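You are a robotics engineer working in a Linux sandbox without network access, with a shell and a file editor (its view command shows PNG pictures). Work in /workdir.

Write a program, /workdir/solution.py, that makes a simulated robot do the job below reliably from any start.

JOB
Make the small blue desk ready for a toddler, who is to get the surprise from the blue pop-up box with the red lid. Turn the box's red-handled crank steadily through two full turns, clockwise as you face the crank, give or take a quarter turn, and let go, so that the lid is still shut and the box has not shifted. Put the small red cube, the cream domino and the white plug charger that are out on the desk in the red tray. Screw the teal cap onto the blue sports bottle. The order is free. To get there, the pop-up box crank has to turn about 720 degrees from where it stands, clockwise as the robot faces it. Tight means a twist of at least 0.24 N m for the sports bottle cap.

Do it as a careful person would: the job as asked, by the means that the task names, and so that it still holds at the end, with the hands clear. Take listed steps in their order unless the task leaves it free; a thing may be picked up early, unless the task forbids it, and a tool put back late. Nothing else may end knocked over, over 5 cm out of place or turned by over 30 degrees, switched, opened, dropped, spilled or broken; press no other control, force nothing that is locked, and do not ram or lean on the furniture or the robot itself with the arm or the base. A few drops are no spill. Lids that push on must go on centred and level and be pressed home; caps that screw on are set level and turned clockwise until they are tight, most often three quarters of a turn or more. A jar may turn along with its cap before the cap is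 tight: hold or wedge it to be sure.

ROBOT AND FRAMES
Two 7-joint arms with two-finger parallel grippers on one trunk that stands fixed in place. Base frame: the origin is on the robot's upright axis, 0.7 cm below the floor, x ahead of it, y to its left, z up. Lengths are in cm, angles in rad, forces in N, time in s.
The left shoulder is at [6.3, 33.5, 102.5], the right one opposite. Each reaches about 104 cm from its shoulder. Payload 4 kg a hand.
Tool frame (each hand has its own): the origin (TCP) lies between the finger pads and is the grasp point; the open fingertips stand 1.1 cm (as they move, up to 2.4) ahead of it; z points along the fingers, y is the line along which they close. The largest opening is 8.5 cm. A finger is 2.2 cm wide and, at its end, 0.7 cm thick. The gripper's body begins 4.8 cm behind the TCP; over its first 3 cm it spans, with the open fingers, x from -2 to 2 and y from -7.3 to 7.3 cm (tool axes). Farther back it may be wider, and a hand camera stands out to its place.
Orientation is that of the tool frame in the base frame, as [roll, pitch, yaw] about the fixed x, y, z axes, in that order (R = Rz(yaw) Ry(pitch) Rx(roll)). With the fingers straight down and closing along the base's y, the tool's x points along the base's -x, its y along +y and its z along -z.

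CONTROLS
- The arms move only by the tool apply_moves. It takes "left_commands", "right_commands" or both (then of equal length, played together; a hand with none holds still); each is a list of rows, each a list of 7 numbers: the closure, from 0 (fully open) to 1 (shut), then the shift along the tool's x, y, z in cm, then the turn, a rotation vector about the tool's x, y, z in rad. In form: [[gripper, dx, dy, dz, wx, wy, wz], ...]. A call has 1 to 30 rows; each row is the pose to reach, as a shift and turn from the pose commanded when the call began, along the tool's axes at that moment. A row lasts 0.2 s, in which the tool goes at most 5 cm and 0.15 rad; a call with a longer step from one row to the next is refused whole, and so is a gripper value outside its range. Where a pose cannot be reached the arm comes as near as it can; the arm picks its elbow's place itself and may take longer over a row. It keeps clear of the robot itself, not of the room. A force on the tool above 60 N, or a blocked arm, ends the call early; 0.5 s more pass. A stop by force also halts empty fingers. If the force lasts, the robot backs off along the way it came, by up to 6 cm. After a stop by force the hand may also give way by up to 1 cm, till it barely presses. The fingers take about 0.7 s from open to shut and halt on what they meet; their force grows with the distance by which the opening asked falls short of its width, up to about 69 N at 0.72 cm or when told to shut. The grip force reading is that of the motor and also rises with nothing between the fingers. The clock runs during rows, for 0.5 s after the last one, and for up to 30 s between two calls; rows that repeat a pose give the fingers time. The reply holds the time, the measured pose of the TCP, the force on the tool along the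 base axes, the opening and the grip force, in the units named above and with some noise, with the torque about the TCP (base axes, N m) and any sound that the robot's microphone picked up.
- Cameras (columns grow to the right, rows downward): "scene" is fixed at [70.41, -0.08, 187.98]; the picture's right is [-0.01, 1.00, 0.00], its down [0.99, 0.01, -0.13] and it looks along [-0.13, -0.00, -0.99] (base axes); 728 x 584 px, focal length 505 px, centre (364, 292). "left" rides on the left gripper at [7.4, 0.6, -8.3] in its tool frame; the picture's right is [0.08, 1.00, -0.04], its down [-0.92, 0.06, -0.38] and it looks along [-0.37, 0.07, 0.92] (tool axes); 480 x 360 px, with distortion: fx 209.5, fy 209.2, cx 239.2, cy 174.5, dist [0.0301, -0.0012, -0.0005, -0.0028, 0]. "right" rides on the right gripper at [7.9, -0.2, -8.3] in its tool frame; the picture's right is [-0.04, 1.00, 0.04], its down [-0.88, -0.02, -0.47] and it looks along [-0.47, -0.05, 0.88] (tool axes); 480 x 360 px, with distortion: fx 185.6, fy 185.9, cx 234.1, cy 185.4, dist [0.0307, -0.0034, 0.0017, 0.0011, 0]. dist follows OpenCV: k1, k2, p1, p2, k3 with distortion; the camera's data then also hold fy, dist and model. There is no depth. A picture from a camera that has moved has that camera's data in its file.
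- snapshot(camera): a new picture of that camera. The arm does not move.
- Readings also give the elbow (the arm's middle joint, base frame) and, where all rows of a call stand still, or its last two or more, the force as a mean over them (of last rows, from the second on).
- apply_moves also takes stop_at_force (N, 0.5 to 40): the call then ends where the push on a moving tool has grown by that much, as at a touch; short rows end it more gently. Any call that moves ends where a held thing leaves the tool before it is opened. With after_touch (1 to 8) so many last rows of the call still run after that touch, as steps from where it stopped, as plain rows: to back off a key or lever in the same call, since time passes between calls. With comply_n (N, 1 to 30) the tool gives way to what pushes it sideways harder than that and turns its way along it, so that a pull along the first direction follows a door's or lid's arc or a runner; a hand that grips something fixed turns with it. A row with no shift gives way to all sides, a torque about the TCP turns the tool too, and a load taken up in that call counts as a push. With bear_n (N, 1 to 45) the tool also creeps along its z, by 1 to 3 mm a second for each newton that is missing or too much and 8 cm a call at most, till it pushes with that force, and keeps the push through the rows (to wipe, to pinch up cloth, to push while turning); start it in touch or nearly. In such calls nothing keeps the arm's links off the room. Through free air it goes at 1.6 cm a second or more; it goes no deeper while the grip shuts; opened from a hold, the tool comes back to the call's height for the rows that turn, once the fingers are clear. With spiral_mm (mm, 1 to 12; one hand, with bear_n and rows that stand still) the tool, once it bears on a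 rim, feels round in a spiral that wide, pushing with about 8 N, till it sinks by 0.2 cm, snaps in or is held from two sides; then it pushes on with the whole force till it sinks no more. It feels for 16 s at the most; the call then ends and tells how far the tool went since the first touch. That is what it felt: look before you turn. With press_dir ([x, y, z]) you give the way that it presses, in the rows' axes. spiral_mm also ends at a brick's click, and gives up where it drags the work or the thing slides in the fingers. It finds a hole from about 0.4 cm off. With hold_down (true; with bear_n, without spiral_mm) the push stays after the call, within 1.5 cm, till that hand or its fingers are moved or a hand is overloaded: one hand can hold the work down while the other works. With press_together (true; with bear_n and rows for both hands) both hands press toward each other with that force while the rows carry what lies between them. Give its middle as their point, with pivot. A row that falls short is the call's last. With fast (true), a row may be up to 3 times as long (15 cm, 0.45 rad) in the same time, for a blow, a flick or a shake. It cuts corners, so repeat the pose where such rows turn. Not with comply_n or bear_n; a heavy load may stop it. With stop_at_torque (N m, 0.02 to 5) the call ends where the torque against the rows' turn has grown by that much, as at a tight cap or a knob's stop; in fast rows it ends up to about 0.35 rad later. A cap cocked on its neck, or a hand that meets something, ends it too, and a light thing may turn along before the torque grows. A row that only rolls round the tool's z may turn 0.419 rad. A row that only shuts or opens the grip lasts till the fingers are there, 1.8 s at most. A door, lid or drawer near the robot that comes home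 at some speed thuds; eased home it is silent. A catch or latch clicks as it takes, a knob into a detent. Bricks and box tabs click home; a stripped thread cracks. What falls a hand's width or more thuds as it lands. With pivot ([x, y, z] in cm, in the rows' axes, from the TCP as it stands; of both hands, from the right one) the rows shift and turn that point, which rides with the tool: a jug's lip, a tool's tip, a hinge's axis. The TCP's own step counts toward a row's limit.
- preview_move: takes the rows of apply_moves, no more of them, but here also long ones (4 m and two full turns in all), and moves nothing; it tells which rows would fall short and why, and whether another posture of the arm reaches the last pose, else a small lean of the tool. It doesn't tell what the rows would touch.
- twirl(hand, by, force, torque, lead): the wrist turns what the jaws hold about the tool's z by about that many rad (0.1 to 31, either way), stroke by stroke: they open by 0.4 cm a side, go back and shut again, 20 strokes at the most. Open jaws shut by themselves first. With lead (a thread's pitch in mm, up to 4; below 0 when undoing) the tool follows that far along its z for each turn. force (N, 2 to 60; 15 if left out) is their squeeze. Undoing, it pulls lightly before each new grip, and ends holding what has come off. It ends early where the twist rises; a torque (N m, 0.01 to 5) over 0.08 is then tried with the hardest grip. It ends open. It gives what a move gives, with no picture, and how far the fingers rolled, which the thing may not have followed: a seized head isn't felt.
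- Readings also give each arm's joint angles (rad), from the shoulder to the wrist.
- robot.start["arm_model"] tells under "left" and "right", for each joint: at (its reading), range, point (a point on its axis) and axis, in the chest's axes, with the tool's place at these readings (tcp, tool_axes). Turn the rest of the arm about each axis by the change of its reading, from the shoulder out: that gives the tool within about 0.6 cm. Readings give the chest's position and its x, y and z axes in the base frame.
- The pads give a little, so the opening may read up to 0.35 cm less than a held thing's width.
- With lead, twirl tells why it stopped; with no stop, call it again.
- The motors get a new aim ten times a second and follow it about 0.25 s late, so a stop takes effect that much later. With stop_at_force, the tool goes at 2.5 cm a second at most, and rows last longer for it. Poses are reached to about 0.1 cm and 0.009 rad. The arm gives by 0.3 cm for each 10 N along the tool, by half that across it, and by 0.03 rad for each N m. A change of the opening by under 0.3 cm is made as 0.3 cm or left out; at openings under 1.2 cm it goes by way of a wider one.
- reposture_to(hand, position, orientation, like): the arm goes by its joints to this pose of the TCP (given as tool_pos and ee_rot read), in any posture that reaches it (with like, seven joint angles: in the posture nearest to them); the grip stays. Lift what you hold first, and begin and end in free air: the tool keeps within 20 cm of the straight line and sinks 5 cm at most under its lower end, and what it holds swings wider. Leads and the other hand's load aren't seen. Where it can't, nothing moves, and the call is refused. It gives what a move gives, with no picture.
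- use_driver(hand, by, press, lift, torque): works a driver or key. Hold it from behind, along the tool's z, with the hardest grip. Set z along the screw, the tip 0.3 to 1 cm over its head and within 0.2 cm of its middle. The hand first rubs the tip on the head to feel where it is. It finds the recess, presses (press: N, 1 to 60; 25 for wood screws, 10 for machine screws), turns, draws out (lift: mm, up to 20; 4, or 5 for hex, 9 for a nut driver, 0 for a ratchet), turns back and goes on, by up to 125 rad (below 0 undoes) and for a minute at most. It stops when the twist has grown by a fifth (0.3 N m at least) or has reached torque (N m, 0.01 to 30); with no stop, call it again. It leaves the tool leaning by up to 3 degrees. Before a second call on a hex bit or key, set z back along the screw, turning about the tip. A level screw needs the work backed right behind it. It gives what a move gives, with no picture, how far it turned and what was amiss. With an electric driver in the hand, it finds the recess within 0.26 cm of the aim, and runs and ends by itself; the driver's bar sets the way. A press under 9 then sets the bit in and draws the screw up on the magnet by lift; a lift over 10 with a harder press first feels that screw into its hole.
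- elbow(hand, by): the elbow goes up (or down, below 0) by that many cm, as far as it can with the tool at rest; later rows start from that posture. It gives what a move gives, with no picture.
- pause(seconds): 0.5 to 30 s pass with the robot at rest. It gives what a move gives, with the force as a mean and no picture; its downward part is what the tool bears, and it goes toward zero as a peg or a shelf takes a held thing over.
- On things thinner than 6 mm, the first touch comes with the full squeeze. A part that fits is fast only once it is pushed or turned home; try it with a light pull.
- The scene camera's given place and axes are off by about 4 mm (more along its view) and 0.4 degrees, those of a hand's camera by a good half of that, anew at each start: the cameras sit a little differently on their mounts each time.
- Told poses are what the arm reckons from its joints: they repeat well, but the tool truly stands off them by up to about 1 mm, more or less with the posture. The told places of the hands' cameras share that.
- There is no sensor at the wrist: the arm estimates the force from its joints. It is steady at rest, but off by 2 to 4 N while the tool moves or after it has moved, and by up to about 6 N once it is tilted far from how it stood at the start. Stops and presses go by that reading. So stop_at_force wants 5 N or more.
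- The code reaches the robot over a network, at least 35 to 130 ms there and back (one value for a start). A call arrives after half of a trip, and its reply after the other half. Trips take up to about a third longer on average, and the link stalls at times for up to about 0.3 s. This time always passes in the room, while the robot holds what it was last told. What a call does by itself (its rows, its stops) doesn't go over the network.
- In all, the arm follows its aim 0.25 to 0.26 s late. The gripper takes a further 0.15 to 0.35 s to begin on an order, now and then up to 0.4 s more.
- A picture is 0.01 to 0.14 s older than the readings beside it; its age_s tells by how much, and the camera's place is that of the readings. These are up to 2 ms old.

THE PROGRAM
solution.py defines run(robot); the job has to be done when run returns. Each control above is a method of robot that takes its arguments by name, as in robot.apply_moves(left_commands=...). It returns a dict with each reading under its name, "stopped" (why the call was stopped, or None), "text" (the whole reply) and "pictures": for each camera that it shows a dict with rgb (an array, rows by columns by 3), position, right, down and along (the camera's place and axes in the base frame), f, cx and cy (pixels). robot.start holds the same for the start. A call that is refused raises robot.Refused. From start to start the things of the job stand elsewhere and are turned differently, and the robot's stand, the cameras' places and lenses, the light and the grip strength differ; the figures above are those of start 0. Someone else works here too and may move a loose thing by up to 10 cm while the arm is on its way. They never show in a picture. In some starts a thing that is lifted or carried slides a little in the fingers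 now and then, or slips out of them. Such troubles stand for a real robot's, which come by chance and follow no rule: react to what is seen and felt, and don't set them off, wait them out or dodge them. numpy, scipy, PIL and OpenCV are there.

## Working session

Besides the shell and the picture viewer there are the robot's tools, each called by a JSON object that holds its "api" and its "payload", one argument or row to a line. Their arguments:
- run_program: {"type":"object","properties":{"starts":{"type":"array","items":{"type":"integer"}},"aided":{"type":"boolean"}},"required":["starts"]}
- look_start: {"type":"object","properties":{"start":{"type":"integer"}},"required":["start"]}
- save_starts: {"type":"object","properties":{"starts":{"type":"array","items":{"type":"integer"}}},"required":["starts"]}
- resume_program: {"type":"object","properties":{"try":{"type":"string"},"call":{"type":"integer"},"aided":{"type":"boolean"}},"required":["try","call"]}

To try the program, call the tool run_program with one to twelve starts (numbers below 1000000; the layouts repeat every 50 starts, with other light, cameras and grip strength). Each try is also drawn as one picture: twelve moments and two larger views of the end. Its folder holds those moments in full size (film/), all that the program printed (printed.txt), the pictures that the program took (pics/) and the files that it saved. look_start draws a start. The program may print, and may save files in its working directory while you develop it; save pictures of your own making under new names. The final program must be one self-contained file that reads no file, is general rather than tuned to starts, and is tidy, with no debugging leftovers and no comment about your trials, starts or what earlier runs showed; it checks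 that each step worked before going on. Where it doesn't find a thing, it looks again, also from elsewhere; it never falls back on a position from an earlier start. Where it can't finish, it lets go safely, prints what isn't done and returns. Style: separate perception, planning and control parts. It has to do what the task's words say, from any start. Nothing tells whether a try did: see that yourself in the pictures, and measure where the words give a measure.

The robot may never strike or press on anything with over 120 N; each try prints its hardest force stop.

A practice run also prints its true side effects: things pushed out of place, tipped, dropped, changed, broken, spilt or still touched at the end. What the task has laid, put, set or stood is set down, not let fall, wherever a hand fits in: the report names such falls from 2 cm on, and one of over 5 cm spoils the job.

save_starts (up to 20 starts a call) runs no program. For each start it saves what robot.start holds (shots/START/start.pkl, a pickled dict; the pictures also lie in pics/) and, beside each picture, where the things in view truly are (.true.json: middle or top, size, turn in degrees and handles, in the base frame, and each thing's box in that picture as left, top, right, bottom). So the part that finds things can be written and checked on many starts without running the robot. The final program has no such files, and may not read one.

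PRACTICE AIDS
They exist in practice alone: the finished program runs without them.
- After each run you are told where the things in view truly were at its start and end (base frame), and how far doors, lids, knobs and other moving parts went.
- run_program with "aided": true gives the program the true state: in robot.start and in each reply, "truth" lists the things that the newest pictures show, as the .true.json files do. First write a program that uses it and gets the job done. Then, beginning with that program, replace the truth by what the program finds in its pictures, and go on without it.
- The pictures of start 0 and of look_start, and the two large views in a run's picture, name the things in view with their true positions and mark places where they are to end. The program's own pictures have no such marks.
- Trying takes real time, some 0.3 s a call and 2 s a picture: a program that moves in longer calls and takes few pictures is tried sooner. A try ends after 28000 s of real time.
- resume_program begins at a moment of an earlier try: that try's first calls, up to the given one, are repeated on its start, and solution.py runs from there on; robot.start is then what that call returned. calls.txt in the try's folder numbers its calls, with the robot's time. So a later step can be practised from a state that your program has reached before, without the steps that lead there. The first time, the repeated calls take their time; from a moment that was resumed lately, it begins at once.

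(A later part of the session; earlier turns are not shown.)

{"api": "run_program", "payload": {
  "starts": [72,218,283,311]
}}

```text
start 72: the program ran to its end; ended at 552 s after 333 calls; force stops 0; side effects: none; picture: runs/042_start72/film.png
truly, at the start (base frame, cm): pop-up box crank middle [51.6, -28.5, 78.9], turned to 0.0 degrees (shut 0.0, open 360.0); cube block middle [68.3, -37.4, 70.9], turned 37.0 degrees; domino tray middle [61.0, -8.7, 70.6], turned 8.0 degrees; domino middle [71.1, 1.8, 69.9], turned -173.0 degrees; domino tray top [61.0, -8.7, 69.9], turned 8.0 degrees; plug charger middle [73.0, 6.1, 70.6], turned -6.0 degrees; sports bottle middle [72.6, -54.7, 81.5], turned 120.0 degrees; pop-up box lid middle [60.4, -28.8, 82.4], turned to 0.5 degrees (shut 0.0, open 115.0); pop-up box middle [60.3, -29.0, 75.8], turned 177.0 degrees
truly, at the end (base frame, cm): pop-up box crank middle [51.5, -28.4, 78.9], turned to 718.2 degrees (shut 0.0, open 360.0); cube block middle [61.9, -8.4, 71.2], turned 83.0 degrees; domino tray middle [61.0, -8.7, 70.6], turned 8.0 degrees; domino middle [66.6, -7.9, 70.2], turned 98.0 degrees; domino tray top [61.0, -8.7, 69.9], turned 8.0 degrees; plug charger middle [56.7, -9.2, 71.0], turned -82.0 degrees; sports bottle middle [72.4, -54.8, 81.6], turned 121.0 degrees; pop-up box lid middle [60.2, -28.8, 82.4], turned to 0.1 degrees (shut 0.0, open 115.0); sports bottle cap middle [72.6, -54.9, 94.3], turned -40.0 degrees
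truly, parts that move: pop-up box crank turns from 0 (shut) to 360 (open) degrees: 0 at the start, 0 to 718.2 on the way, 718.2 at the end; pop-up box lid turns from 0 (shut) to 115 (open) degrees: 0.5 at the start, -0 to 0.5 on the way, 0.1 at the end; small desk drawer slides from 0 (shut) to 291 (open) mm: 0 at the start, 0 to 0 on the way, 0 at the end; pop-up box frog slides from 0 (shut) to 97 (open) mm: 1.1 at the start, 1 to 1.1 on the way, 1.1 at the end
The desk is ready.

start 218: the program ran to its end; ended at 521 s after 299 calls; force stops 0; side effects: none; picture: runs/042_start218/film.png
truly, at the start (base frame, cm): pop-up box crank middle [43.4, -32.3, 86.0], turned to 0.0 degrees (shut 0.0, open 360.0); cube block middle [70.7, -23.5, 77.3], turned -132.0 degrees; domino tray middle [48.4, -9.3, 77.1], turned 125.0 degrees; domino middle [66.1, -8.4, 76.2], turned 134.0 degrees; domino tray top [48.4, -9.3, 76.2], turned 125.0 degrees; plug charger middle [54.9, 9.2, 77.0], turned 45.0 degrees; sports bottle middle [71.2, -40.9, 88.8], turned 167.0 degrees; pop-up box lid middle [53.0, -33.2, 90.0], turned to 0.5 degrees (shut 0.0, open 115.0); sports bottle cap middle [47.3, -54.4, 78.5], turned -97.0 degrees; pop-up box middle [53.0, -33.4, 82.7], turned 173.0 degrees
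truly, at the end (base frame, cm): pop-up box crank middle [43.4, -32.5, 86.0], turned to 724.0 degrees (shut 0.0, open 360.0); cube block middle [47.8, -8.5, 77.7], turned 126.0 degrees; domino tray middle [48.2, -9.0, 77.1], turned 126.0 degrees; domino middle [51.1, -13.0, 76.6], turned -145.0 degrees; domino tray top [48.2, -9.0, 76.2], turned 126.0 degrees; plug charger middle [45.4, -5.0, 77.4], turned 36.0 degrees; sports bottle middle [71.2, -40.8, 88.8], turned 170.0 degrees; pop-up box lid middle [53.0, -33.2, 89.9], turned to 0.1 degrees (shut 0.0, open 115.0); sports bottle cap middle [71.2, -40.6, 102.6], turned 80.0 degrees; pop-up box middle [53.0, -33.4, 82.7], turned 173.0 degrees
truly, parts that move: pop-up box crank turns from 0 (shut) to 360 (open) degrees: 0 at the start, 0 to 724 on the way, 724 at the end; pop-up box lid turns from 0 (shut) to 115 (open) degrees: 0.5 at the start, 0 to 0.5 on the way, 0.1 at the end; small desk drawer slides from 0 (shut) to 320 (open) mm: 0 at the start, 0 to 0 on the way, 0 at the end; pop-up box frog slides from 0 (shut) to 107 (open) mm: 1.2 at the start, 1.1 to 1.2 on the way, 1.2 at the end
The desk is ready.

start 283: the program ran to its end; ended at 520 s after 306 calls; force stops 0; side effects: none; picture: runs/042_start283/film.png
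truly, at the start (base frame, cm): pop-up box crank middle [53.0, -16.4, 75.2], turned to 0.0 degrees (shut 0.0, open 360.0); cube block middle [89.6, -11.5, 67.5], turned -21.0 degrees; domino tray middle [66.7, -3.4, 67.3], turned -8.0 degrees; domino middle [68.8, 16.1, 66.5], turned -31.0 degrees; domino tray top [66.7, -3.4, 66.5], turned -8.0 degrees; plug charger middle [57.7, 14.7, 67.2], turned -3.0 degrees; sports bottle middle [74.9, -24.7, 77.9], turned 115.0 degrees; pop-up box lid middle [61.4, -17.1, 78.7], turned to 0.5 degrees (shut 0.0, open 115.0); sports bottle cap middle [56.7, -35.8, 68.6], turned -96.0 degrees
truly, at the end (base frame, cm): pop-up box crank middle [53.2, -16.4, 75.2], turned to 721.5 degrees (shut 0.0, open 360.0); cube block middle [66.8, -3.4, 67.9], turned -8.0 degrees; domino tray middle [66.7, -3.4, 67.3], turned -8.0 degrees; domino middle [62.7, -2.9, 66.9], turned 82.0 degrees; domino tray top [66.7, -3.4, 66.5], turned -8.0 degrees; plug charger middle [70.8, -4.0, 67.6], turned -84.0 degrees; sports bottle middle [75.0, -24.8, 77.9], turned 114.0 degrees
truly, parts that move: pop-up box crank turns from 0 (shut) to 360 (open) degrees: 0 at the start, 0 to 721.5 on the way, 721.5 at the end; pop-up box lid turns from 0 (shut) to 115 (open) degrees: 0.5 at the start, 0 to 0.5 on the way, 0 at the end; small desk drawer slides from 0 (shut) to 281 (open) mm: 0 at the start, 0 to 0 on the way, 0 at the end; pop-up box frog slides from 0 (shut) to 94 (open) mm: 1 at the start, 1 to 1 on the way, 1 at the end
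The desk is ready.

start 311: the program ran to its end; ended at 561 s after 334 calls; force stops 0; side effects: none; picture: runs/042_start311/film.png
truly, at the start (base frame, cm): pop-up box crank middle [52.8, -22.4, 85.5], turned to 0.0 degrees (shut 0.0, open 360.0); cube block middle [78.7, -17.7, 76.9], turned 49.0 degrees; domino tray middle [62.8, -3.0, 76.7], turned 12.0 degrees; domino middle [73.1, 20.4, 75.8], turned 54.0 degrees; domino tray top [62.8, -3.0, 75.8], turned 12.0 degrees; plug charger middle [56.4, 12.5, 76.6], turned -94.0 degrees; sports bottle middle [69.1, -36.6, 88.7], turned 67.0 degrees
truly, at the end (base frame, cm): pop-up box crank middle [52.9, -22.6, 85.5], turned to 724.3 degrees (shut 0.0, open 360.0); cube block middle [63.6, -2.8, 77.4], turned 12.0 degrees; domino tray middle [62.8, -3.0, 76.7], turned 12.0 degrees; domino middle [69.7, -1.9, 76.2], turned 102.0 degrees; domino tray top [62.8, -3.0, 75.8], turned 12.0 degrees; plug charger middle [58.3, -3.8, 77.0], turned -78.0 degrees; sports bottle middle [69.2, -36.6, 88.7], turned 66.0 degrees; sports bottle cap middle [69.3, -36.4, 102.9], turned 60.0 degrees; pop-up box lid middle [62.4, -22.4, 89.4], turned to 0.0 degrees (shut 0.0, open 115.0)
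truly, parts that move: pop-up box crank turns from 0 (shut) to 360 (open) degrees: 0 at the start, 0 to 724.3 on the way, 724.3 at the end; pop-up box lid turns from 0 (shut) to 115 (open) degrees: 0.5 at the start, 0 to 0.5 on the way, 0 at the end; small desk drawer slides from 0 (shut) to 316 (open) mm: 0 at the start, 0 to 0 on the way, 0 at the end; pop-up box frog slides from 0 (shut) to 105 (open) mm: 1.1 at the start, 1.1 to 1.1 on the way, 1.1 at the end
Setback in putting the charger in the tray: the charger isn't where it was.
The desk is ready.
```

View /workdir/runs/042_start283/film.png

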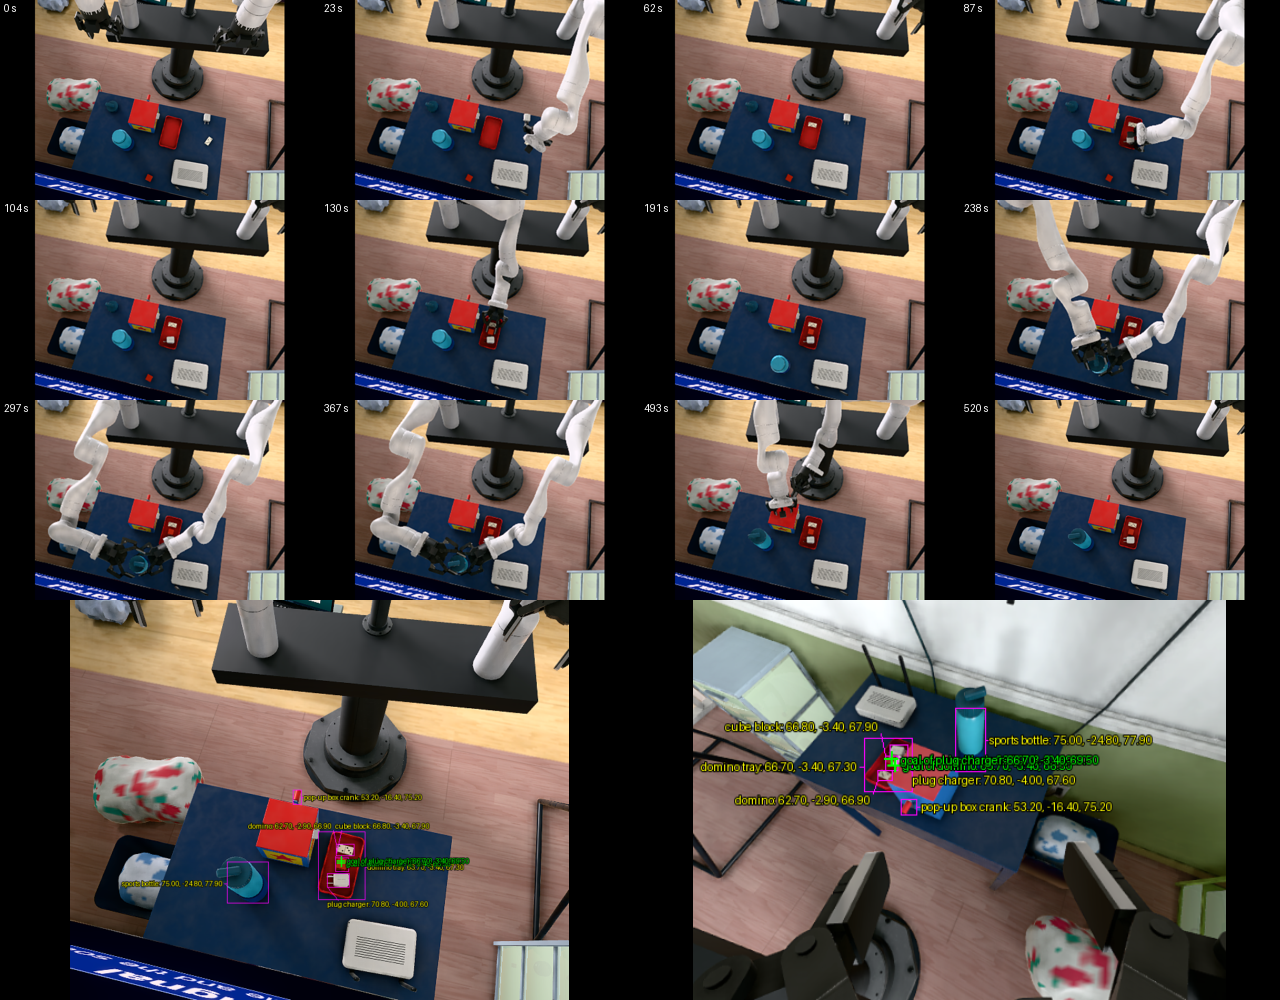

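```bash
cd /workdir && cp -r src /tmp/src_042 && cat src/e_job.py
```

```text
# =============================================================================
# The job
# =============================================================================

class Station:
    """The robot at the desk: what it knows, how it looks about and how its hands get around."""

    def __init__(self, robot):
        self.link = Link(robot)
        self.arms = {side: Arm(self.link, side) for side in SIDES}
        pictures = robot.start["pictures"]
        self.camera_offsets = {side: camera_offset(View(pictures[side]), arm.pose)
                               for side, arm in self.arms.items()}
        middle = rough_desk_middle(View(pictures["scene"]))
        self.rest_poses = {side: rest_pose(side, middle) for side in SIDES}
        self.world = None
        self.is_level_felt = False

    def view(self, camera):
        left, right = (arm.balls() for arm in self.arms.values())
        view = View(self.link.picture(camera), left.joined(right))
        if camera in self.arms:
            view.eye = view.eye + self.arms[camera].pose.axes @ self.camera_offsets[camera]
        if self.world is not None:
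            view.desk_outline = self.world.outline()
        return view

    def look_round(self):
        """Survey the desk with both hands out of the way."""
        self.world = survey([self.view(camera) for camera in ("scene", *SIDES)], self.world)

    def first_survey(self):
        """Find the desk and its things; while the box isn't found, the hands try other places to look from."""
        self.stand_back()
        for aside, ahead in ((-14, 0), (10, 0), (-8, 8)):
            if self.world is None:
                for side, arm in self.arms.items():
                    arm.move(self.rest_poses[side].shifted((ahead, aside * SIDES[side], 0)))
                self.look_round()
                for side, arm in self.arms.items():
                    arm.move(self.rest_poses[side])
        if self.world is None:
            raise Setback("the pop-up box isn't to be seen")
        self.look_from_elsewhere()

    def look_from_elsewhere(self):
        """Look for what is missing from places over the desk: in two views at a time, and then in each alone."""
        world = self.world
        if not world.missing:
            return
        views = [self.view("scene")]
        for side, pose in sorted(lookout_poses(world), key=lambda each: each[0]):
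            if world.missing:
                with suppress(Setback):
                    self.rest(self.arms[other_side(side)])
                    self.travel(self.arms[side], pose)
                    views.append(self.view(side))
                    find_things(views[-2:], world, world.missing)
        self.rest(*self.arms.values())
        for view in views:
            find_things([view], world, world.missing)

    def confirm(self, name, seen):
        """Enter what a close look shows of a thing; one that it doesn't show has to be found again."""
        if seen is None:
            self.world.missing |= {name}
            raise Setback(f"the {name} isn't where it was")
        self.world.enter(name, seen)
        return seen

    def obstacles(self, arm, *but):
        return self.world.obstacles(*but) + [self.world.desk, self.arms[other_side(arm.side)].balls()]

    def _try_travel(self, arm, goal, but=(), low=False, then=()):
        ways = routes(arm.side, arm.pose, goal, arm.hand, self.obstacles(arm, *but), self.world.desk, low)
        way = next((way for way in islice(ways, 8) if arm.can_follow([*way, *then])), None)
        if way is None:
            return False
        with suppress(OutOfReach):
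            arm.move(*way, step=2.5 if low else 3.5)
        arm.raise_elbow()
        return np.linalg.norm(arm.pose.p - goal.p) < 2

    def _ready_pose(self, arm, pose):
        return ready_pose(arm.side, pose, self.world.desk, self.obstacles(arm))

    def is_resting(self, arm):
        return np.linalg.norm(arm.pose.p - self.rest_poses[arm.side].p) < 2

    def travel(self, arm, goal, *but, low=False, then=()):
        """Take a hand to goal, clear of everything but the things named, so that it can go on through then.

        With low, a load is kept near the desk. Otherwise the arm takes a fitting posture high over
        the desk's front when it leaves its rest, and again if it can't get there as it stands.
        """
        ready = self._ready_pose(arm, goal)
        if self.is_resting(arm):
            arm.reposture(ready)
        if self._try_travel(arm, goal, but, low, then):
            return
        if not low and self._try_travel(arm, self._ready_pose(arm, arm.pose), but):
            arm.reposture(ready)
        if not self._try_travel(arm, goal, but, low, then):
            raise OutOfReach(f"there is no clear way for the {arm.side} hand")

    def rest(self, *arms):
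        """Take empty hands out of the way."""
        for arm in arms:
            pose = self.rest_poses[arm.side]
            if self.world is not None and not self.is_resting(arm):
                way_out = escape(arm.side, arm.pose, arm.hand, self.obstacles(arm))
                if way_out is not None:
                    arm.move(way_out, step=1.5)
                if not self._try_travel(arm, self._ready_pose(arm, arm.pose)):
                    self.travel(arm, pose)
            if not self.is_resting(arm) or arm.is_twisted():
                arm.reposture(pose)
            if not self.is_resting(arm):
                arm.move(pose)
            arm.open_to(FULL_OPENING)

    def stand_back(self):
        """Let go of everything, take both hands out of the way and look at the desk."""
        for _, arm in product(range(3), self.arms.values()):
            with suppress(Setback):
                if arm.load is not None:
                    self._lower_load(arm)
                self.rest(arm)
        self.look_round()

    @contextmanager
    def carrying(self, arm, solid, name):
        """The gripped thing is part of the hand for now; after a setback it is put back.

        One that has slipped and was caught again by the closing fingers is set down on the spot.
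        """
        arm.carry(solid)
        try:
            yield
        except Setback:
            if arm.load is None:
                self.world.missing |= {name}
            elif apart(arm.pose.p, arm.taken_at.p) > 1:
                arm.move(arm.pose.raised(2), step=1.0)
                self.travel(arm, arm.taken_at.raised(2), name, low=True)
            if arm.is_gripping:
                self._lower_load(arm)
            raise

    @staticmethod
    def _lower_load(arm):
        """Set what the hand holds down on what is under it."""
        arm.lower_to(arm.taken_at.p[2])
        arm.open_to(min(arm.opening + 1.5, FULL_OPENING))


class Task:
    """One part of the job; it is attempted until a look at the desk shows that it is done."""

    def __init__(self, station, *needs):
        self.station, self.needs = station, needs
        self.attempts = self.dead_ends = 0

    def has_its_things(self):
        return self.station.world.missing.isdisjoint(self.needs)

    def choose(self, plans):
        """The best plan; the next one after two attempts, or after one that the arms couldn't follow."""
        if not plans:
            raise Setback("there is no way for the hands to do it")
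        return plans[(self.attempts + self.dead_ends) // 2 % len(plans)]


class Stowing(Task):
    """Put one small thing in the tray."""
    DRAG_FORCE = 8.0

    def __init__(self, station, name):
        super().__init__(station, name, "tray")
        self.name = name

    def __str__(self):
        return f"putting the {self.name} in the tray"

    def is_done(self):
        world = self.station.world
        return self.has_its_things() and world.tray.holds(world.items[self.name])

    def attempt(self):
        """Plan, and plan anew if a close look shows that the item has moved."""
        for _ in range(3):
            grasp, find_spots = self._plan()
            if self._slide_free() if grasp is None else self._transfer(grasp, find_spots):
                return
        raise Setback(f"the {self.name} doesn't stay in its place")

    def _plan(self):
        """A grasp and where it takes the item: to the tray or, failing that, to a handier place."""
        world = self.station.world
        item = world.items[self.name]
        grasps = item_grasps(world, item)
        for find_spots in (self._tray_spots, desk_spots):
            useful = useful_grasps(world, item, grasps, find_spots(world, item))
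            if useful:
                return self.choose(useful), find_spots
        return None, None

    def _approach(self, arm, opening, above, pose):
        """Bring a hand over the item; returns the pose corrected by a close look, or None if it has moved."""
        station, world = self.station, self.station.world
        item = world.items[self.name]
        station.rest(station.arms[other_side(arm.side)])
        arm.open_to(opening)
        station.travel(arm, above, then=[pose])
        area = Solid(item.body.foot, (10, 10, 0))
        seen = find_items([station.view(arm.side)], world, area).get(self.name)
        seen = station.confirm(self.name, seen and seen.aligned_with(item))
        has_moved = np.linalg.norm(seen.whole.corners() - item.whole.corners(), axis=1).max() > 0.8
        return None if has_moved else moved_with(pose, item.body, seen.body)

    def _transfer(self, grasp, find_spots):
        station, arm = self.station, self.station.arms[grasp.side]
        pose = self._approach(arm, grasp.opening, grasp.above, grasp.pose)
        if pose is None:
            return False
        grasp = self._pick(arm, grasp._replace(pose=pose))
        with station.carrying(arm, station.world.items[self.name].whole, self.name):
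            arm.move(arm.pose.raised(CARRY_HEIGHT), step=1.0)
            self._set_down(arm, grasp, find_spots)
        arm.move(arm.pose.raised(5), step=1.5)
        return True

    def _slide_free(self):
        """Slide an item that no hand can grip to where there is more room."""
        world = self.station.world
        item = world.items[self.name]
        slide = self.choose(plan_slides(world, item))
        arm, stroke = self.station.arms[slide.side], slide.end.p - slide.start.p
        if self._approach(arm, 0.0, slide.way[0], slide.start) is None:
            return False
        start = slide.start.shifted(world.items[self.name].body.foot - item.body.foot)
        arm.settle(start.raised(4))
        if arm.feel(start.raised(-1.1), force=6.0, step=0.3) and arm.pose.p[2] > start.p[2] + 0.75:
            raise Setback(f"the fingers met something beside the {self.name}")
        if slide.is_on_top:
            with arm.pressing_down(self.DRAG_FORCE):
                arm.move(arm.aim.shifted(stroke), step=0.5)
        else:
            arm.settle(Pose(at_height(start.p, arm.pose.p[2] + 0.25), start.axes))
            arm.feel(arm.aim.shifted(stroke))
            arm.move(arm.pose.shifted(-0.1 * stroke))
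        arm.move(arm.pose.raised(4), step=1.0)
        return True

    def _tray_spots(self, world, item):
        waiting = [each for each in world.items.values() if not world.tray.holds(each)]
        return tray_spots(world, item, is_last=len(waiting) < 2)

    def _follow(self, arm, pose):
        """Look at the item from close by and return the grasp pose for where it now lies."""
        station, item = self.station, self.station.world.items[self.name]
        seen = station.confirm(self.name, follow_item([station.view(arm.side)], station.world, item))
        return moved_with(pose, item.body, seen.body)

    def _pick(self, arm, grasp):
        station, pose = self.station, grasp.pose
        near = station.world.items[self.name].body.size[2] + 1.5
        arm.move(pose.shifted(-near * pose.axes[:, 2]), step=2.0)
        pose = self._follow(arm, pose)
        arm.settle(pose.shifted(-near * pose.axes[:, 2]))
        if station.world.items[self.name].body.size[2] < THIN:
            pose = self._touch_desk(arm, pose)
        elif arm.feel(pose) and np.linalg.norm(arm.pose.p - pose.p) > 0.5:
            raise Setback(f"the fingers met something beside the {self.name}")
        if not arm.grip(grasp.width + grasp.excess / 2, 0.7 + grasp.excess / 2):
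            arm.open_to(grasp.opening)
            raise Setback(f"the fingers didn't close on the {self.name}")
        turned = np.interp(arm.opening - grasp.width, (0, grasp.excess), (grasp.skew, 0))
        station.world.items[self.name] = station.world.items[self.name].turned(turned)
        return grasp._replace(pose=arm.pose, width=arm.opening)

    def _touch_desk(self, arm, pose):
        """Feel for the desk beside a flat item, and hold the fingertips just over it."""
        world = self.station.world
        arm.settle(pose.raised(1.5))
        if not arm.feel(pose.raised(-2.6), step=0.3):
            raise Setback("the fingers didn't find the desk")
        error = lowest_tip(arm.pose, arm.opening) - world.level
        if abs(error) > (0.4 if self.station.is_level_felt else 1.6):
            self.station.is_level_felt = False
            raise Setback(f"the fingers met something beside the {self.name}")
        world.raise_level(error)
        self.station.is_level_felt = True
        arm.settle(pose.raised(error))
        return pose.raised(error)

    def _set_down(self, arm, grasp, find_spots):
        station, world = self.station, self.station.world
        item = world.items[self.name]
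        for _ in range(4):
            options = cheapest_first(set_down_poses(world, item, grasp, find_spots(world, item), 6))
            option = next((each for each in options if np.isfinite(carry_height(world, item, grasp, each[0]))), None)
            if option is None:
                raise Setback(f"there is no place for the {self.name}")
            pose, spot = option
            station.travel(arm, pose.raised(CARRY_HEIGHT), self.name, low=True)
            before = world.tray.outer
            if apart(before.foot, self._find_tray(arm).outer.foot) < 1.5:
                break
        else:
            raise Setback("the tray doesn't stay in its place")
        if find_spots is not desk_spots:
            pose = moved_with(pose, before, world.tray.outer)
            spot = Solid(world.tray.outer.to_base(before.to_own(spot.foot)), spot.size, spot.yaw)
        arm.settle(pose.raised(2.6))
        if arm.feel(pose.raised(-0.15), step=0.4) and arm.pose.p[2] > pose.p[2] + 1.0:
            raise Setback(f"the {self.name} met something on its way down")
        arm.open_to(release_opening(grasp.width))
        world.items[self.name] = item.lying_as(spot)
        world.missing |= {self.name}

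    def _find_tray(self, arm):
        """The tray as the hand sees it; the other cameras help if it isn't where it was."""
        station, world = self.station, self.station.world
        views = [station.view(arm.side)]
< truncated lines 326-383 >
...NING)
            world.stand_bottle(world.bottle.standing_at(arm.pose.p))
            arm.move(backed_off(arm.pose, 8), step=1.0)
        station.rest(arm)

    def _carry(self, arm, top, poses):
        """Lift the gripped bottle and go through poses, watching that it doesn't slide down and drag."""
        arm.carry(top)
        gripped, lifted = self.station.view(arm.side), arm.pose.raised(self.LIFT)
        arm.settle(lifted, step=0.4)
        for pose in interpolate([lifted] + [Pose(at_height(each.p, lifted.p[2]), each.axes) for each in poses], 4, 1):
            arm.move(pose, step=1.0)
            if has_slid(gripped, self.station.view(arm.side), top):
                raise Setback("the bottle slid in the fingers")


class Capping(Task):
    """Screw the cap onto the bottle: one hand holds the bottle and the other turns the cap."""
    TIGHT_TWIST, SLIPPING_TWIST = 1.0, 0.6
    HOLDING_FORCE = 12.0
    LEAST_TURN, MOST_TURN = 100 * DEG, 720 * DEG

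    def __init__(self, station, mover):
        super().__init__(station, "bottle", "cap")
        self.mover = mover
        self.turned = 0.0
        self.is_engaged = self.is_tight = self.was_undone = False

    def __str__(self):
        return "screwing the cap onto the bottle"

    def is_done(self):
        return self.is_tight and self.station.world.is_capped

    def attempt(self):
        station, world = self.station, self.station.world
        if not world.is_capped:
            self.is_engaged = self.is_tight = False
        plan = self.choose(plan_capping(world, self.is_engaged))
        if apart(plan.place, world.bottle.foot) > 0.1:
            self.mover.carry_to(plan.place)
        arm, holder = station.arms[plan.side], station.arms[other_side(plan.side)]
        holds = [self._holding_bottle(holder, plan)]
        if not self.is_engaged:
            holds.insert(0 if plan.is_cap_first else 1, self._holding_cap(arm, plan, world.cap.foot))
        with ExitStack() as stack:
            for hold in holds:
                stack.enter_context(hold)
            if not self.is_engaged:
                self._set_cap(arm, plan)
            self._screw(arm, holder, plan.strokes)

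    @contextmanager
    def _holding_bottle(self, holder, plan):
        station, world = self.station, self.station.world
        try:
            reach_round_bottle(station, holder, plan.hold.shifted(at_height(world.bottle.foot - plan.place, 0)))
            height = holder.pose.p[2]
            try:
                if not holder.grip(world.bottle.body.size[0], 0.7):
                    raise Setback("the fingers didn't close on the bottle")
                with holder.pressing_down(self.HOLDING_FORCE):
                    yield
            finally:
                holder.lower_to(height)
                holder.open_to(FULL_OPENING)
                holder.move(backed_off(holder.aim, 9), step=1.0)
        finally:
            station.rest(holder)

    @contextmanager
    def _holding_cap(self, arm, plan, planned_foot):
        station, world = self.station, self.station.world
        self._pick_cap(arm, plan.grasp, planned_foot)
        with station.carrying(arm, world.cap.solids()[0], "cap"):
            if not world.is_capped:
                arm.move(arm.pose.raised(CAP_LIFT), step=1.0)
                station.travel(arm, neck_views(plan.over)[0], "cap", then=setting_way(plan.over, world.bottle))
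            yield

    def _pick_cap(self, arm, grasp, planned_foot):
        """Grip the cap; on the desk it gets a close look, on the bottle the other hand has measured its place."""
        station, world = self.station, self.station.world
        arm.open_to(FULL_OPENING)
        station.travel(arm, grasp.above, then=[grasp.pose])
        if not world.is_capped:
            views = [station.view(arm.side)]
            station.confirm("cap", fit_cap(views, world.cap, (0.7, 0.7, 0.05, 0.1, 0.1), 0.9, tall_things(world)))
        shift = at_height(world.cap.foot - planned_foot, 0)
        arm.settle(grasp.above.shifted(shift))
        if arm.feel(grasp.pose.shifted(shift)) and arm.pose.p[2] > grasp.pose.p[2] + 0.5:
            raise Setback("the fingers met something beside the cap")
        if not arm.grip(world.cap.width, 0.5):
            arm.open_to(FULL_OPENING)
            raise Setback("the fingers didn't close on the cap")

    def _set_cap(self, arm, plan):
        """Set the gripped cap level on the neck, unless it sits there with its thread caught already."""
        world = self.station.world
        if not (world.is_capped and self._resists_pull(arm)):
            if world.is_capped:
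                arm.move(arm.taken_at.raised(CAP_LIFT), step=1.0)
            over = plan.over.shifted(at_height(world.bottle.foot - plan.place, 0))
            if not any(self._engage(arm, self._aim_cap(arm, over)) for _ in range(2)):
                raise Setback("the cap's thread didn't catch")
        arm.open_to(FULL_OPENING)
        world.cap = world.cap.seated_on(world.bottle)
        self.is_engaged, self.turned = True, 0.0
        arm.move(backed_off(arm.pose, 7).raised(1), step=1.0)

    def _engage(self, arm, over):
        """Lower the cap from 1 cm over the mouth, circling a little so that the thread finds its start.

        After a first turn a light pull tells whether it has; if not, the cap is lifted off again.
        """
        world = self.station.world
        seated = over.raised(-1 - Cap.SEAT_DEPTH * world.cap.width)
        arm.move(over.raised(0.5), step=1.5)
        arm.settle(over)
        arm.feel(seated.raised(0.6), force=6.0, step=0.25)
        if arm.pose.p[2] < seated.p[2] + 1.0:
            arm.feel(*helix(seated.raised(0.6), 0.25, 1.2), force=10.0)
            rested = Pose(at_height(seated.p, arm.pose.p[2]), seated.axes)
            turn = [rested.swung(world.bottle.mouth, -angle) for angle in np.linspace(0, FIRST_TURN, 12)]
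            arm.play([pose.raised(-0.3) for pose in turn] + turn[-1:])
            if self._resists_pull(arm):
                return True
        arm.move(Pose(at_height(arm.pose.p, over.p[2] + 0.5), arm.pose.axes), step=0.5)
        return False

    @staticmethod
    def _resists_pull(arm):
        start = arm.aim
        arm.feel(start.raised(1.6), force=10.0, step=0.25)
        if arm.pose.p[2] > start.p[2] + 1.15:
            return False
        arm.move(start, step=0.25)
        return True

    def _aim_cap(self, arm, over):
        """The pose that holds the cap 1 cm over the mouth; one camera measures both."""
        station, world, grip = self.station, self.station.world, arm.taken_at
        views, feet = [], []
        for pose in neck_views(over):
            station.travel(arm, pose, "cap", then=setting_way(over, world.bottle))
            views.append(station.view(arm.side))
            expected = Cap(arm.pose.to_base(grip.to_tool(world.cap.foot) * (1, 0, 1)), world.cap.width,
                           world.cap.yaw + arm.pose.azimuth - grip.azimuth)
            seen = fit_held_cap(views[-1], expected)
            if seen is not None:
                feet.append(arm.pose.to_tool(seen.foot))
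            for part in ((seen or expected).wall, (seen or expected).spout):
                views[-1].paint(views[-1].clear, part.grown(0.2).corners(), 0)
        bottle = fit_neck(views, world.bottle, [])
        if bottle is None or not feet:
            raise Setback("the neck and the cap aren't both to be seen")
        world.bottle, held = bottle, feet[-1] * (1, 0, 1)
        return over.shifted(bottle.mouth + UP - over.to_base(held))

    def _screw(self, arm, holder, azimuths):
        """Tighten the cap; one that jams early may be cocked, so it is undone once to be set anew."""
        station = self.station
        centre = station.world.cap.seated_on(station.world.bottle).wall.middle
        first, last = (side_grip(centre, azimuth) for azimuth in (azimuths[0], azimuths[-1]))
        station.travel(arm, backed_off(first, 7), then=[first, last])
        try:
            self._tighten(arm, holder, first, azimuths[0] - azimuths[-1])
            if self.turned < self.LEAST_TURN and not self.was_undone:
                self.is_engaged, self.was_undone = False, True
                for _ in np.arange(0, self.turned + FIRST_TURN, azimuths[0] - azimuths[-1]):
                    with self._gripping_cap(arm, last):
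                        arm.move(first, turn=0.05)
                raise Setback("the cap jammed early")
        finally:
            arm.move(backed_off(arm.pose, 8), step=1.0)
        self.is_tight = True

    @contextmanager
    def _gripping_cap(self, arm, pose):
        arm.settle(pose, step=1.0)
        try:
            if not arm.grip(self.station.world.cap.width, 0.5):
                raise Setback("the fingers didn't close on the cap")
            yield
        finally:
            arm.open_to(FULL_OPENING)

    def _tighten(self, arm, holder, first, angle):
        """Turn the cap clockwise, stroke by stroke, until it sticks and a fresh grip doesn't turn it on."""
        was_stuck = False
        while self.turned < self.MOST_TURN + was_stuck * angle:
            with self._gripping_cap(arm, first):
                turned, is_stuck = self._stroke(arm, holder, first.p, angle)
            self.turned += turned
            if was_stuck and is_stuck and turned < 22 * DEG:
                return
            was_stuck = is_stuck
        self.is_engaged = False
        raise Setback("the cap turns without getting tight")

    def _stroke(self, arm, holder, centre, angle):
        """One stroke; returns how far the hand turned and whether the cap stuck or the pads slipped on it."""
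        start, calm, twists = arm.aim, twist_between(arm, holder), [0.0, 0.0]
        for done in np.arange(5 * DEG, angle + DEG, 5 * DEG):
            pose = start.swung(centre, -done).raised(-0.2)
            arm.play([pose] * 3)
            twists.append(twist_between(arm, holder) - calm)
            if twists[-1] > self.TIGHT_TWIST or min(twists[-3:]) > self.SLIPPING_TWIST:
                arm.play([pose.swung(centre, 3 * DEG)] * 2)
                return done, True
        return angle, False


class Winding(Task):
    """Turn the crank twice while the other hand keeps the box in its place."""
    GOAL, TOLERANCE = 720 * DEG, 25 * DEG
    LID_FORCE = 18.0

    def __init__(self, station):
        super().__init__(station)
        self.first_angle = station.world.box.crank
        self.turned = self.pushed = 0.0

    def __str__(self):
        return f"turning the crank twice (it has turned {self.turned / DEG:.0f} degrees)"

    def is_done(self):
        self._count(self.station.world.box.crank)
        return abs(self.turned - self.GOAL) < 2 * self.TOLERANCE

    def _count(self, angle):
        """The crank stands at angle, somewhere on the way that it was last pushed."""
        middle = self.turned + self.pushed / 2
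        self.turned, self.pushed = middle + wrap(angle - self.first_angle - middle), 0.0

    def attempt(self):
        station, world = self.station, self.station.world
        cranking, press = self.choose(plan_cranking(world))
        arm, holder = station.arms[cranking.side], station.arms[other_side(cranking.side)]
        arm.open_to(0.0)
        holder.open_to(press.OPENING)
        station.travel(holder, press.pose(world.box).raised(5))
        station.travel(arm, cranking.lookout(world.box), then=cranking.lap(world.box))
        self._measure_box([station.view(side) for side in SIDES], 0.5)
        if not holder.feel(press.pose(world.box).raised(-1.5), force=6.0):
            raise Setback("the hand didn't find the lid")
        with holder.pressing_down(self.LID_FORCE):
            for _ in range(6):
                if self.turned < self.GOAL - self.TOLERANCE:
                    self._turn(arm, cranking)
                    self._measure_box([station.view(arm.side)], 0.1)
        holder.move(holder.pose.raised(5), step=1.0)

    def _measure_box(self, views, doubt):
        world = self.station.world
        crank = find_crank(views, world.box)
        if crank is None:
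            raise Setback("the crank's handle isn't to be seen")
        spread = (doubt, doubt, doubt, 0.4 * doubt, 0.02, 0.2)
        box, support, _ = fit_box(views, replace(world.box, crank=crank), spread, 0.8)
        if support < 0.5:
            raise Setback("the box isn't where it was")
        world.box = box
        self._count(box.crank)

    def _turn(self, arm, cranking):
        """Go in behind the handle and push it on at an even pace, for as long as it is seen to follow."""
        station, box = self.station, self.station.world.box
        at, goal = box.crank - Cranking.RUN_UP, box.crank + self.GOAL - self.turned
        arm.settle(cranking.entry(box))
        if arm.feel(cranking.pose(box, at), force=6.0):
            raise Setback("the fingers met the crank on their way in")
        while at < goal:
            angles = cranking.run(at, goal)
            self.pushed, at = angles[-1] - at, angles[-1]
            arm.move(*(cranking.pose(box, angle) for angle in angles))
            seen = find_crank([station.view(arm.side)], box)
            if seen is None or abs(wrap(seen - at)) > self.TOLERANCE:
                break
            box.crank = seen
            self._count(seen)
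        pushed_box = replace(box, crank=at)
        arm.move(cranking.pose(box, at - Cranking.RUN_UP / 2), cranking.pose(box, at - Cranking.RUN_UP),
                 cranking.entry(pushed_box), step=1.0)
        arm.move(cranking.lookout(box))


def work_through(station, tasks, most_attempts=9):
    """Attempt the open tasks, looking at the desk anew after each attempt."""
    while True:
        waiting = [task for task in tasks if not task.is_done() and task.attempts < most_attempts]
        if not waiting:
            return
        task = min(waiting, key=lambda each: each.attempts // 3)
        try:
            if not task.has_its_things():
                station.look_from_elsewhere()
            if not task.has_its_things():
                task.attempts += 2
                raise Setback("not all that it needs is to be seen")
            if not task.is_done():
                task.attempt()
        except Setback as setback:
            print(f"Setback in {task}: {setback}.")
            task.dead_ends += isinstance(setback, OutOfReach)
        task.attempts += 1
        station.stand_back()


def run(robot):
    station = Station(robot)
    tasks = None
    try:
        station.first_survey()
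        mover = BottleMoving(station)
        tasks = [Stowing(station, name) for name in ITEM_NAMES] + [Capping(station, mover), mover, Winding(station)]
        work_through(station, tasks)
    except Setback as setback:
        print(f"Stopped: {setback}.")
    undone = ["the whole job"] if tasks is None else [str(task) for task in tasks if not task.is_done()]
    print(f"Not done: {'; '.join(undone)}." if undone else "The desk is ready.")
```

```bash
cd /workdir && grep -n "^def \|^class " src/b_perception.py && sed -n '/^def fit_box/,/^def find_crank/p' src/b_perception.py | head -150
```

```text
13:class View:
132:def camera_offset(view, pose):
156:def level_grid(area, z, cell=CELL):
163:def coloured(views, colour, points, hiders=()):
173:def patches(mask, grid, least_area):
189:class Edges(NamedTuple):
203:def steepness(view, colour, lines):
214:def find_edges(view, colour, points, pixels, reach, hiders, others):
240:def fit_outline(views, colour, model, guess, spread, reach, hiders=()):
287:def rough_desk_middle(scene):
295:def fit_box(views, box, spread, reach):
306:def find_crank(views, box):
319:def is_lid_red(views, points):
325:def wide_red_patches(views):
339:def lid_shift(view, box, reach=28):
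346:class BoxFit(NamedTuple):
354:def line_up(views, box):
366:def find_box(views):
388:def find_desk(views, box):
405:def fit_bottle(views, bottle, spread, reach, hiders=()):
418:def find_bottle(views, world):
439:def fit_neck(views, bottle, hiders):
453:def is_mouth_bare(views, bottle):
466:def fit_cap(views, cap, spread, reach, hiders=(), colour="teal"):
476:def fit_held_cap(view, cap):
481:def spout_direction(views, cap):
499:def tall_things(world):
504:def find_cap(views, world):
525:def fit_tray(views, world, outer, reach, size_spread):
541:def find_tray(views, world):
550:def overlap(views, colour, body, hiders):
562:def fit_block(views, colour, body, hiders, size_spread):
572:def pin_evidence(views, body, pins):
584:def fit_item(views, world, name, patch):
606:def find_items(views, world, area):
630:def red_lightness(view, tray):
637:def find_cube_in_tray(views, world):
658:def follow_item(views, world, item):
664:def find_router(views, world):
675:def enter_items(views, world, names):
686:def find_things(views, world, names):
708:def survey(views, known):
718:def has_slid(before, after, solid):
def fit_box(views, box, spread, reach):
    """The box with its lid and handle fitted to the views, the fit's support and the views' shifts."""
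    def make(v):
        return PopUpBox(v[:3], *v[3:])

    values, support, shifts = fit_outline(
        views, "red", lambda v: [make(v).lid.corners(), make(v).handle_corners()],
        [*box.lid_top, box.edge, box.yaw, box.crank], spread, reach)
    return make(values), support, shifts


def find_crank(views, box):
```

```bash
cd /workdir && sed -n '/^class World/,$p' src/b_perception.py | head -120; echo ......; sed -n '/^def survey/,$p' src/b_perception.py | head -80; cat dev/wrap.py
```

```text
......
def survey(views, known):
    """What is known, brought up to date by views from all round, the scene's first; None until the box is found."""
    box = find_box(views)
    if known is None and box is None:
        return None
    world = replace(known, box=box or known.box, clutter=[]) if known else World(find_desk(views, box), box)
    find_things(views, world, LOOSE_THINGS)
    return world


def has_slid(before, after, solid):
    """Whether a thing that was gripped as solid has moved in the fingers between two views of that hand."""
    inside = before.silhouette(solid.grown(-0.25).corners()) & (before.clear > 0)
    details = [ndimage.gaussian_laplace(np.log(view.rgb[..., 1] + 10), 2.5)[inside] for view in (before, after)]
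    return np.corrcoef(*details)[0, 1] < 0.25


# ---- development wrapper ----
import json as _json, pickle as _pickle, time as _time, traceback as _tb, sys as _sys
np.set_printoptions(precision=2,suppress=True,linewidth=200)
_T={}; _W={}; _LOG=[None]; _N=[0]
def log(*a): print(*a,file=_LOG[0],flush=True)
@@OFF@@
def _state(n):
    t=_T.get(n)
    if not t: return '-'
    return f"{t['centre']} y{t.get('yaw')} t{t.get('tilt')} z{t.get('foot_top_z',[0])[0]}" if 'now' not in t else f"{t['centre']} now {t['now']}"
class _Spy:
    def __init__(s,r):
        s.r=r; s.Refused=r.Refused; s.start=r.start
        if len(s.start.get('pictures',{}))<3 or 'left_tool_pos' not in s.start:
            s.start=dict(r.pause(seconds=.5)); s.start['pictures']={c:r.snapshot(camera=c)['pictures'][c] for c in ('scene','left','right')}
        s.note(s.start)
    def note(s,rep):
        for t in rep.get('truth') or []:
            n=t['name']+('_top' if 'top' in t else ''); _T[n]=t; o=_W.setdefault(n,t)
            if 'centre' not in t: continue
            held=any(rep.get(h+'_grasp_force',0)>20 and rep[h+'_gripper_width']>.5 and apart(rep[h+'_tool_pos'],t['centre'])<3.5 for h in SIDES)
            if np.linalg.norm(np.subtract(o['centre'],t['centre']))>.19:
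                if not held and not n.endswith('_top') and 'crank' not in n: log('@',_N[0],n,'moved',np.subtract(t['centre'],o['centre']),'tilt',t.get('tilt'))
                _W[n]=t
    def __getattr__(s,n):
        def f(**k):
            who='<'.join(x.name for x in _tb.extract_stack()[::-1][1:7] if x.name not in('act','play','g','<genexpr>','picture','work_through','attempt'))[:44]
            _N[0]+=1
            try: rep=getattr(s.r,n)(**k)
            except s.Refused as e: log('   ',_N[0],n,'REFUSED',e); raise
            s.note(rep)
            if n=='preview_move':
                if 'fall short' in rep['text']: log('   ',_N[0],'preview',rep['text'][:200])
            elif n=='snapshot': log('   ',_N[0],'snap',k['camera'],who)
            else:
                h=k.get('hand') or ('left' if 'left_commands' in k else 'right')
                log('   ',_N[0],h[0].upper(),who,'t',rep['clock'],rep[h+'_tool_pos'],'F',rep[h+'_wrist_force'],'Tz',rep['right_ft_torque'][2],rep['left_ft_torque'][2],'w',rep[h+'_gripper_width'],rep[h+'_grasp_force'],('J '+f1(rep[h+'_joint angles'])+' E %d'%rep[h+'_elbow'][2]) if 'travel' in who or 'repos' in who or 'elbow' in who else '',('STOP '+rep['stopped'][8:70].replace('the force on the tool changed','F')) if rep['stopped'] else '',*['SOUND %s'%rep[x] for x in rep if ('sound' in x or 'hear' in x or 'micro' in x) and rep[x]])
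            if n!='preview_move' and 'short' in rep['text']: log('   ',_N[0],'SHORT',[l for l in rep['text'].split('\n') if 'short' in l][0][:180])
            return rep
        return f
def _hook(cls,name,after):
    f=getattr(cls,name)
    def g(self,*a,**k):
        t=_time.process_time()
        try: r=f(self,*a,**k)
        except Setback as e: log('!!',_N[0],name,e); raise
        try:
            m=after(self,r,*a)
            if m is not None: log('#',_N[0],name,'%.1fs'%(_time.process_time()-t),m)
        except Exception as e: log('#',_N[0],name,'(no truth)')
        return r
    setattr(cls,name,g)
def _err(s,*keys): return '|'.join(x for x in errors(s.station.world,_T).split('|') if x[:3] in keys)
def _lr(s,r,*a):
    _pickle.dump(_plain(s.world),open('world%03d.pkl'%_N[0],'wb')); _json.dump(_T,open('truth%03d.json'%_N[0],'w'))
    return errors(s.world,_T) if _T else f'{list(s.world.items)} tray {s.world.tray is not None} bottle {s.world.bottle is not None} cap {s.world.cap is not None} capped {s.world.is_capped} missing {set(s.world.missing) or 0}'
def _plain(x):
    import dataclasses
    if dataclasses.is_dataclass(x): return ('@',type(x).__name__,{f.name:_plain(getattr(x,f.name)) for f in dataclasses.fields(x)})
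    if isinstance(x,dict): return {k:_plain(v) for k,v in x.items()}
    if isinstance(x,list): return [_plain(v) for v in x]
    return x
def _tl(p): return 'az %d tilt %d'%(p.azimuth/DEG,np.arccos(min(1,-p.axes[2,2]))/DEG)
_hook(Station,'look_round',_lr)
_hook(Station,'look_from_elsewhere',lambda s,r:'missing %s '%set(s.world.missing)+' '.join(k[:3]+' '+f1(v.body.foot) for k,v in s.world.items.items()))
_hs=has_slid
def has_slid(b,a,solid):
    inside=b.silhouette(solid.grown(-0.25).corners())&(b.clear>0)
    d=[ndimage.gaussian_laplace(np.log(v.rgb[...,1]+10),2.5)[inside] for v in (b,a)]
    _pickle.dump((b.rgb.astype(np.float16),a.rgb.astype(np.float16),inside),open('slid%03d.pkl'%_N[0],'wb'))
    log('#',_N[0],'corr %.2f'%np.corrcoef(*d)[0,1],_state('sports bottle')); return _hs(b,a,solid)
_hook(Stowing,'_follow',lambda s,r,*a:_err(s,s.name[:3]))
_hook(Stowing,'_touch_desk',lambda s,r,*a:_err(s,'lev'))
_hook(Stowing,'_find_tray',lambda s,r,*a:f1((r.outer.foot-_T['domino tray']['centre'])[:2]))
_hook(Stowing,'_pick',lambda s,r,*a:f'{s.name} {r.side} {_tl(r.pose)} w {r.width} of {r.opening:.1f}')
_hook(Stowing,'_set_down',lambda s,r,*a:_err(s,s.name[:3])+' '+_state(NAMES[s.name]))
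_cb=lambda s,r,*a:'cap '+_state('sports bottle cap')+' bot '+_state('sports bottle')
_rrb=reach_round_bottle
def reach_round_bottle(station,arm,*a):
    _rrb(station,arm,*a); log('#',_N[0],'reach_round',_tl(a[0]),len(a),_err(Task(station),'bot') if _T else '')
_hook(BottleMoving,'carry_to',_cb)
_hook(Winding,'_count',lambda s,r,*a:'%d true %s'%(s.turned/DEG,_T.get('pop-up box crank',{}).get('now')) if _sys._getframe(2).f_code.co_name=='_turn' else None)
_hook(Capping,'_pick_cap',lambda s,r,*a:_err(s,'cap')+' '+_tl(a[0].pose))
_hook(Capping,'_aim_cap',lambda s,r,*a:_err(s,'bot')+' true '+str(a[0].pose.to_tool(tcap(_T['sports bottle cap']).foot))+' miss '+str(r.to_base(a[0].pose.to_tool(tcap(_T['sports bottle cap']).foot))-at_height(_T['sports bottle']['centre'],_T['sports bottle']['foot_top_z'][1]+1))+' tilt %s'%_T['sports bottle cap']['tilt'])
_hook(Capping,'_engage',lambda s,r,*a:str(r)+' '+_cb(s,r))
_hook(Capping,'_stroke',lambda s,r,*a:'%d %s '%(r[0]/DEG,r[1])+('rel %d '%((_T['sports bottle cap']['yaw']-_T['sports bottle']['yaw'])%360)+_cb(s,r) if _T else ''))
_hook(Winding,'_measure_box',lambda s,r,*a:'turned %d '%(s.turned/DEG)+(_err(s,'hdl')+' crank %s lid '%_T['pop-up box crank']['now']+_state('pop-up box lid') if _T else f1(s.station.world.box.lid_top)))
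for _c in (Stowing,Capping,BottleMoving,Winding): _hook(_c,'attempt',lambda s,r:str(s))
_wt=work_through
def work_through(station,tasks,**k):
    log('offsets',station.camera_offsets); _pickle.dump(station.camera_offsets,open('offsets.pkl','wb'))
    _wt(station,[t for t,c in zip(tasks,'dhuccw') if c in ONLY],**k)
_run=run
def run(robot):
    _LOG[0]=open('log.txt','w')
    try: _run(_Spy(robot))
    except Exception: log(_tb.format_exc()); raise
```

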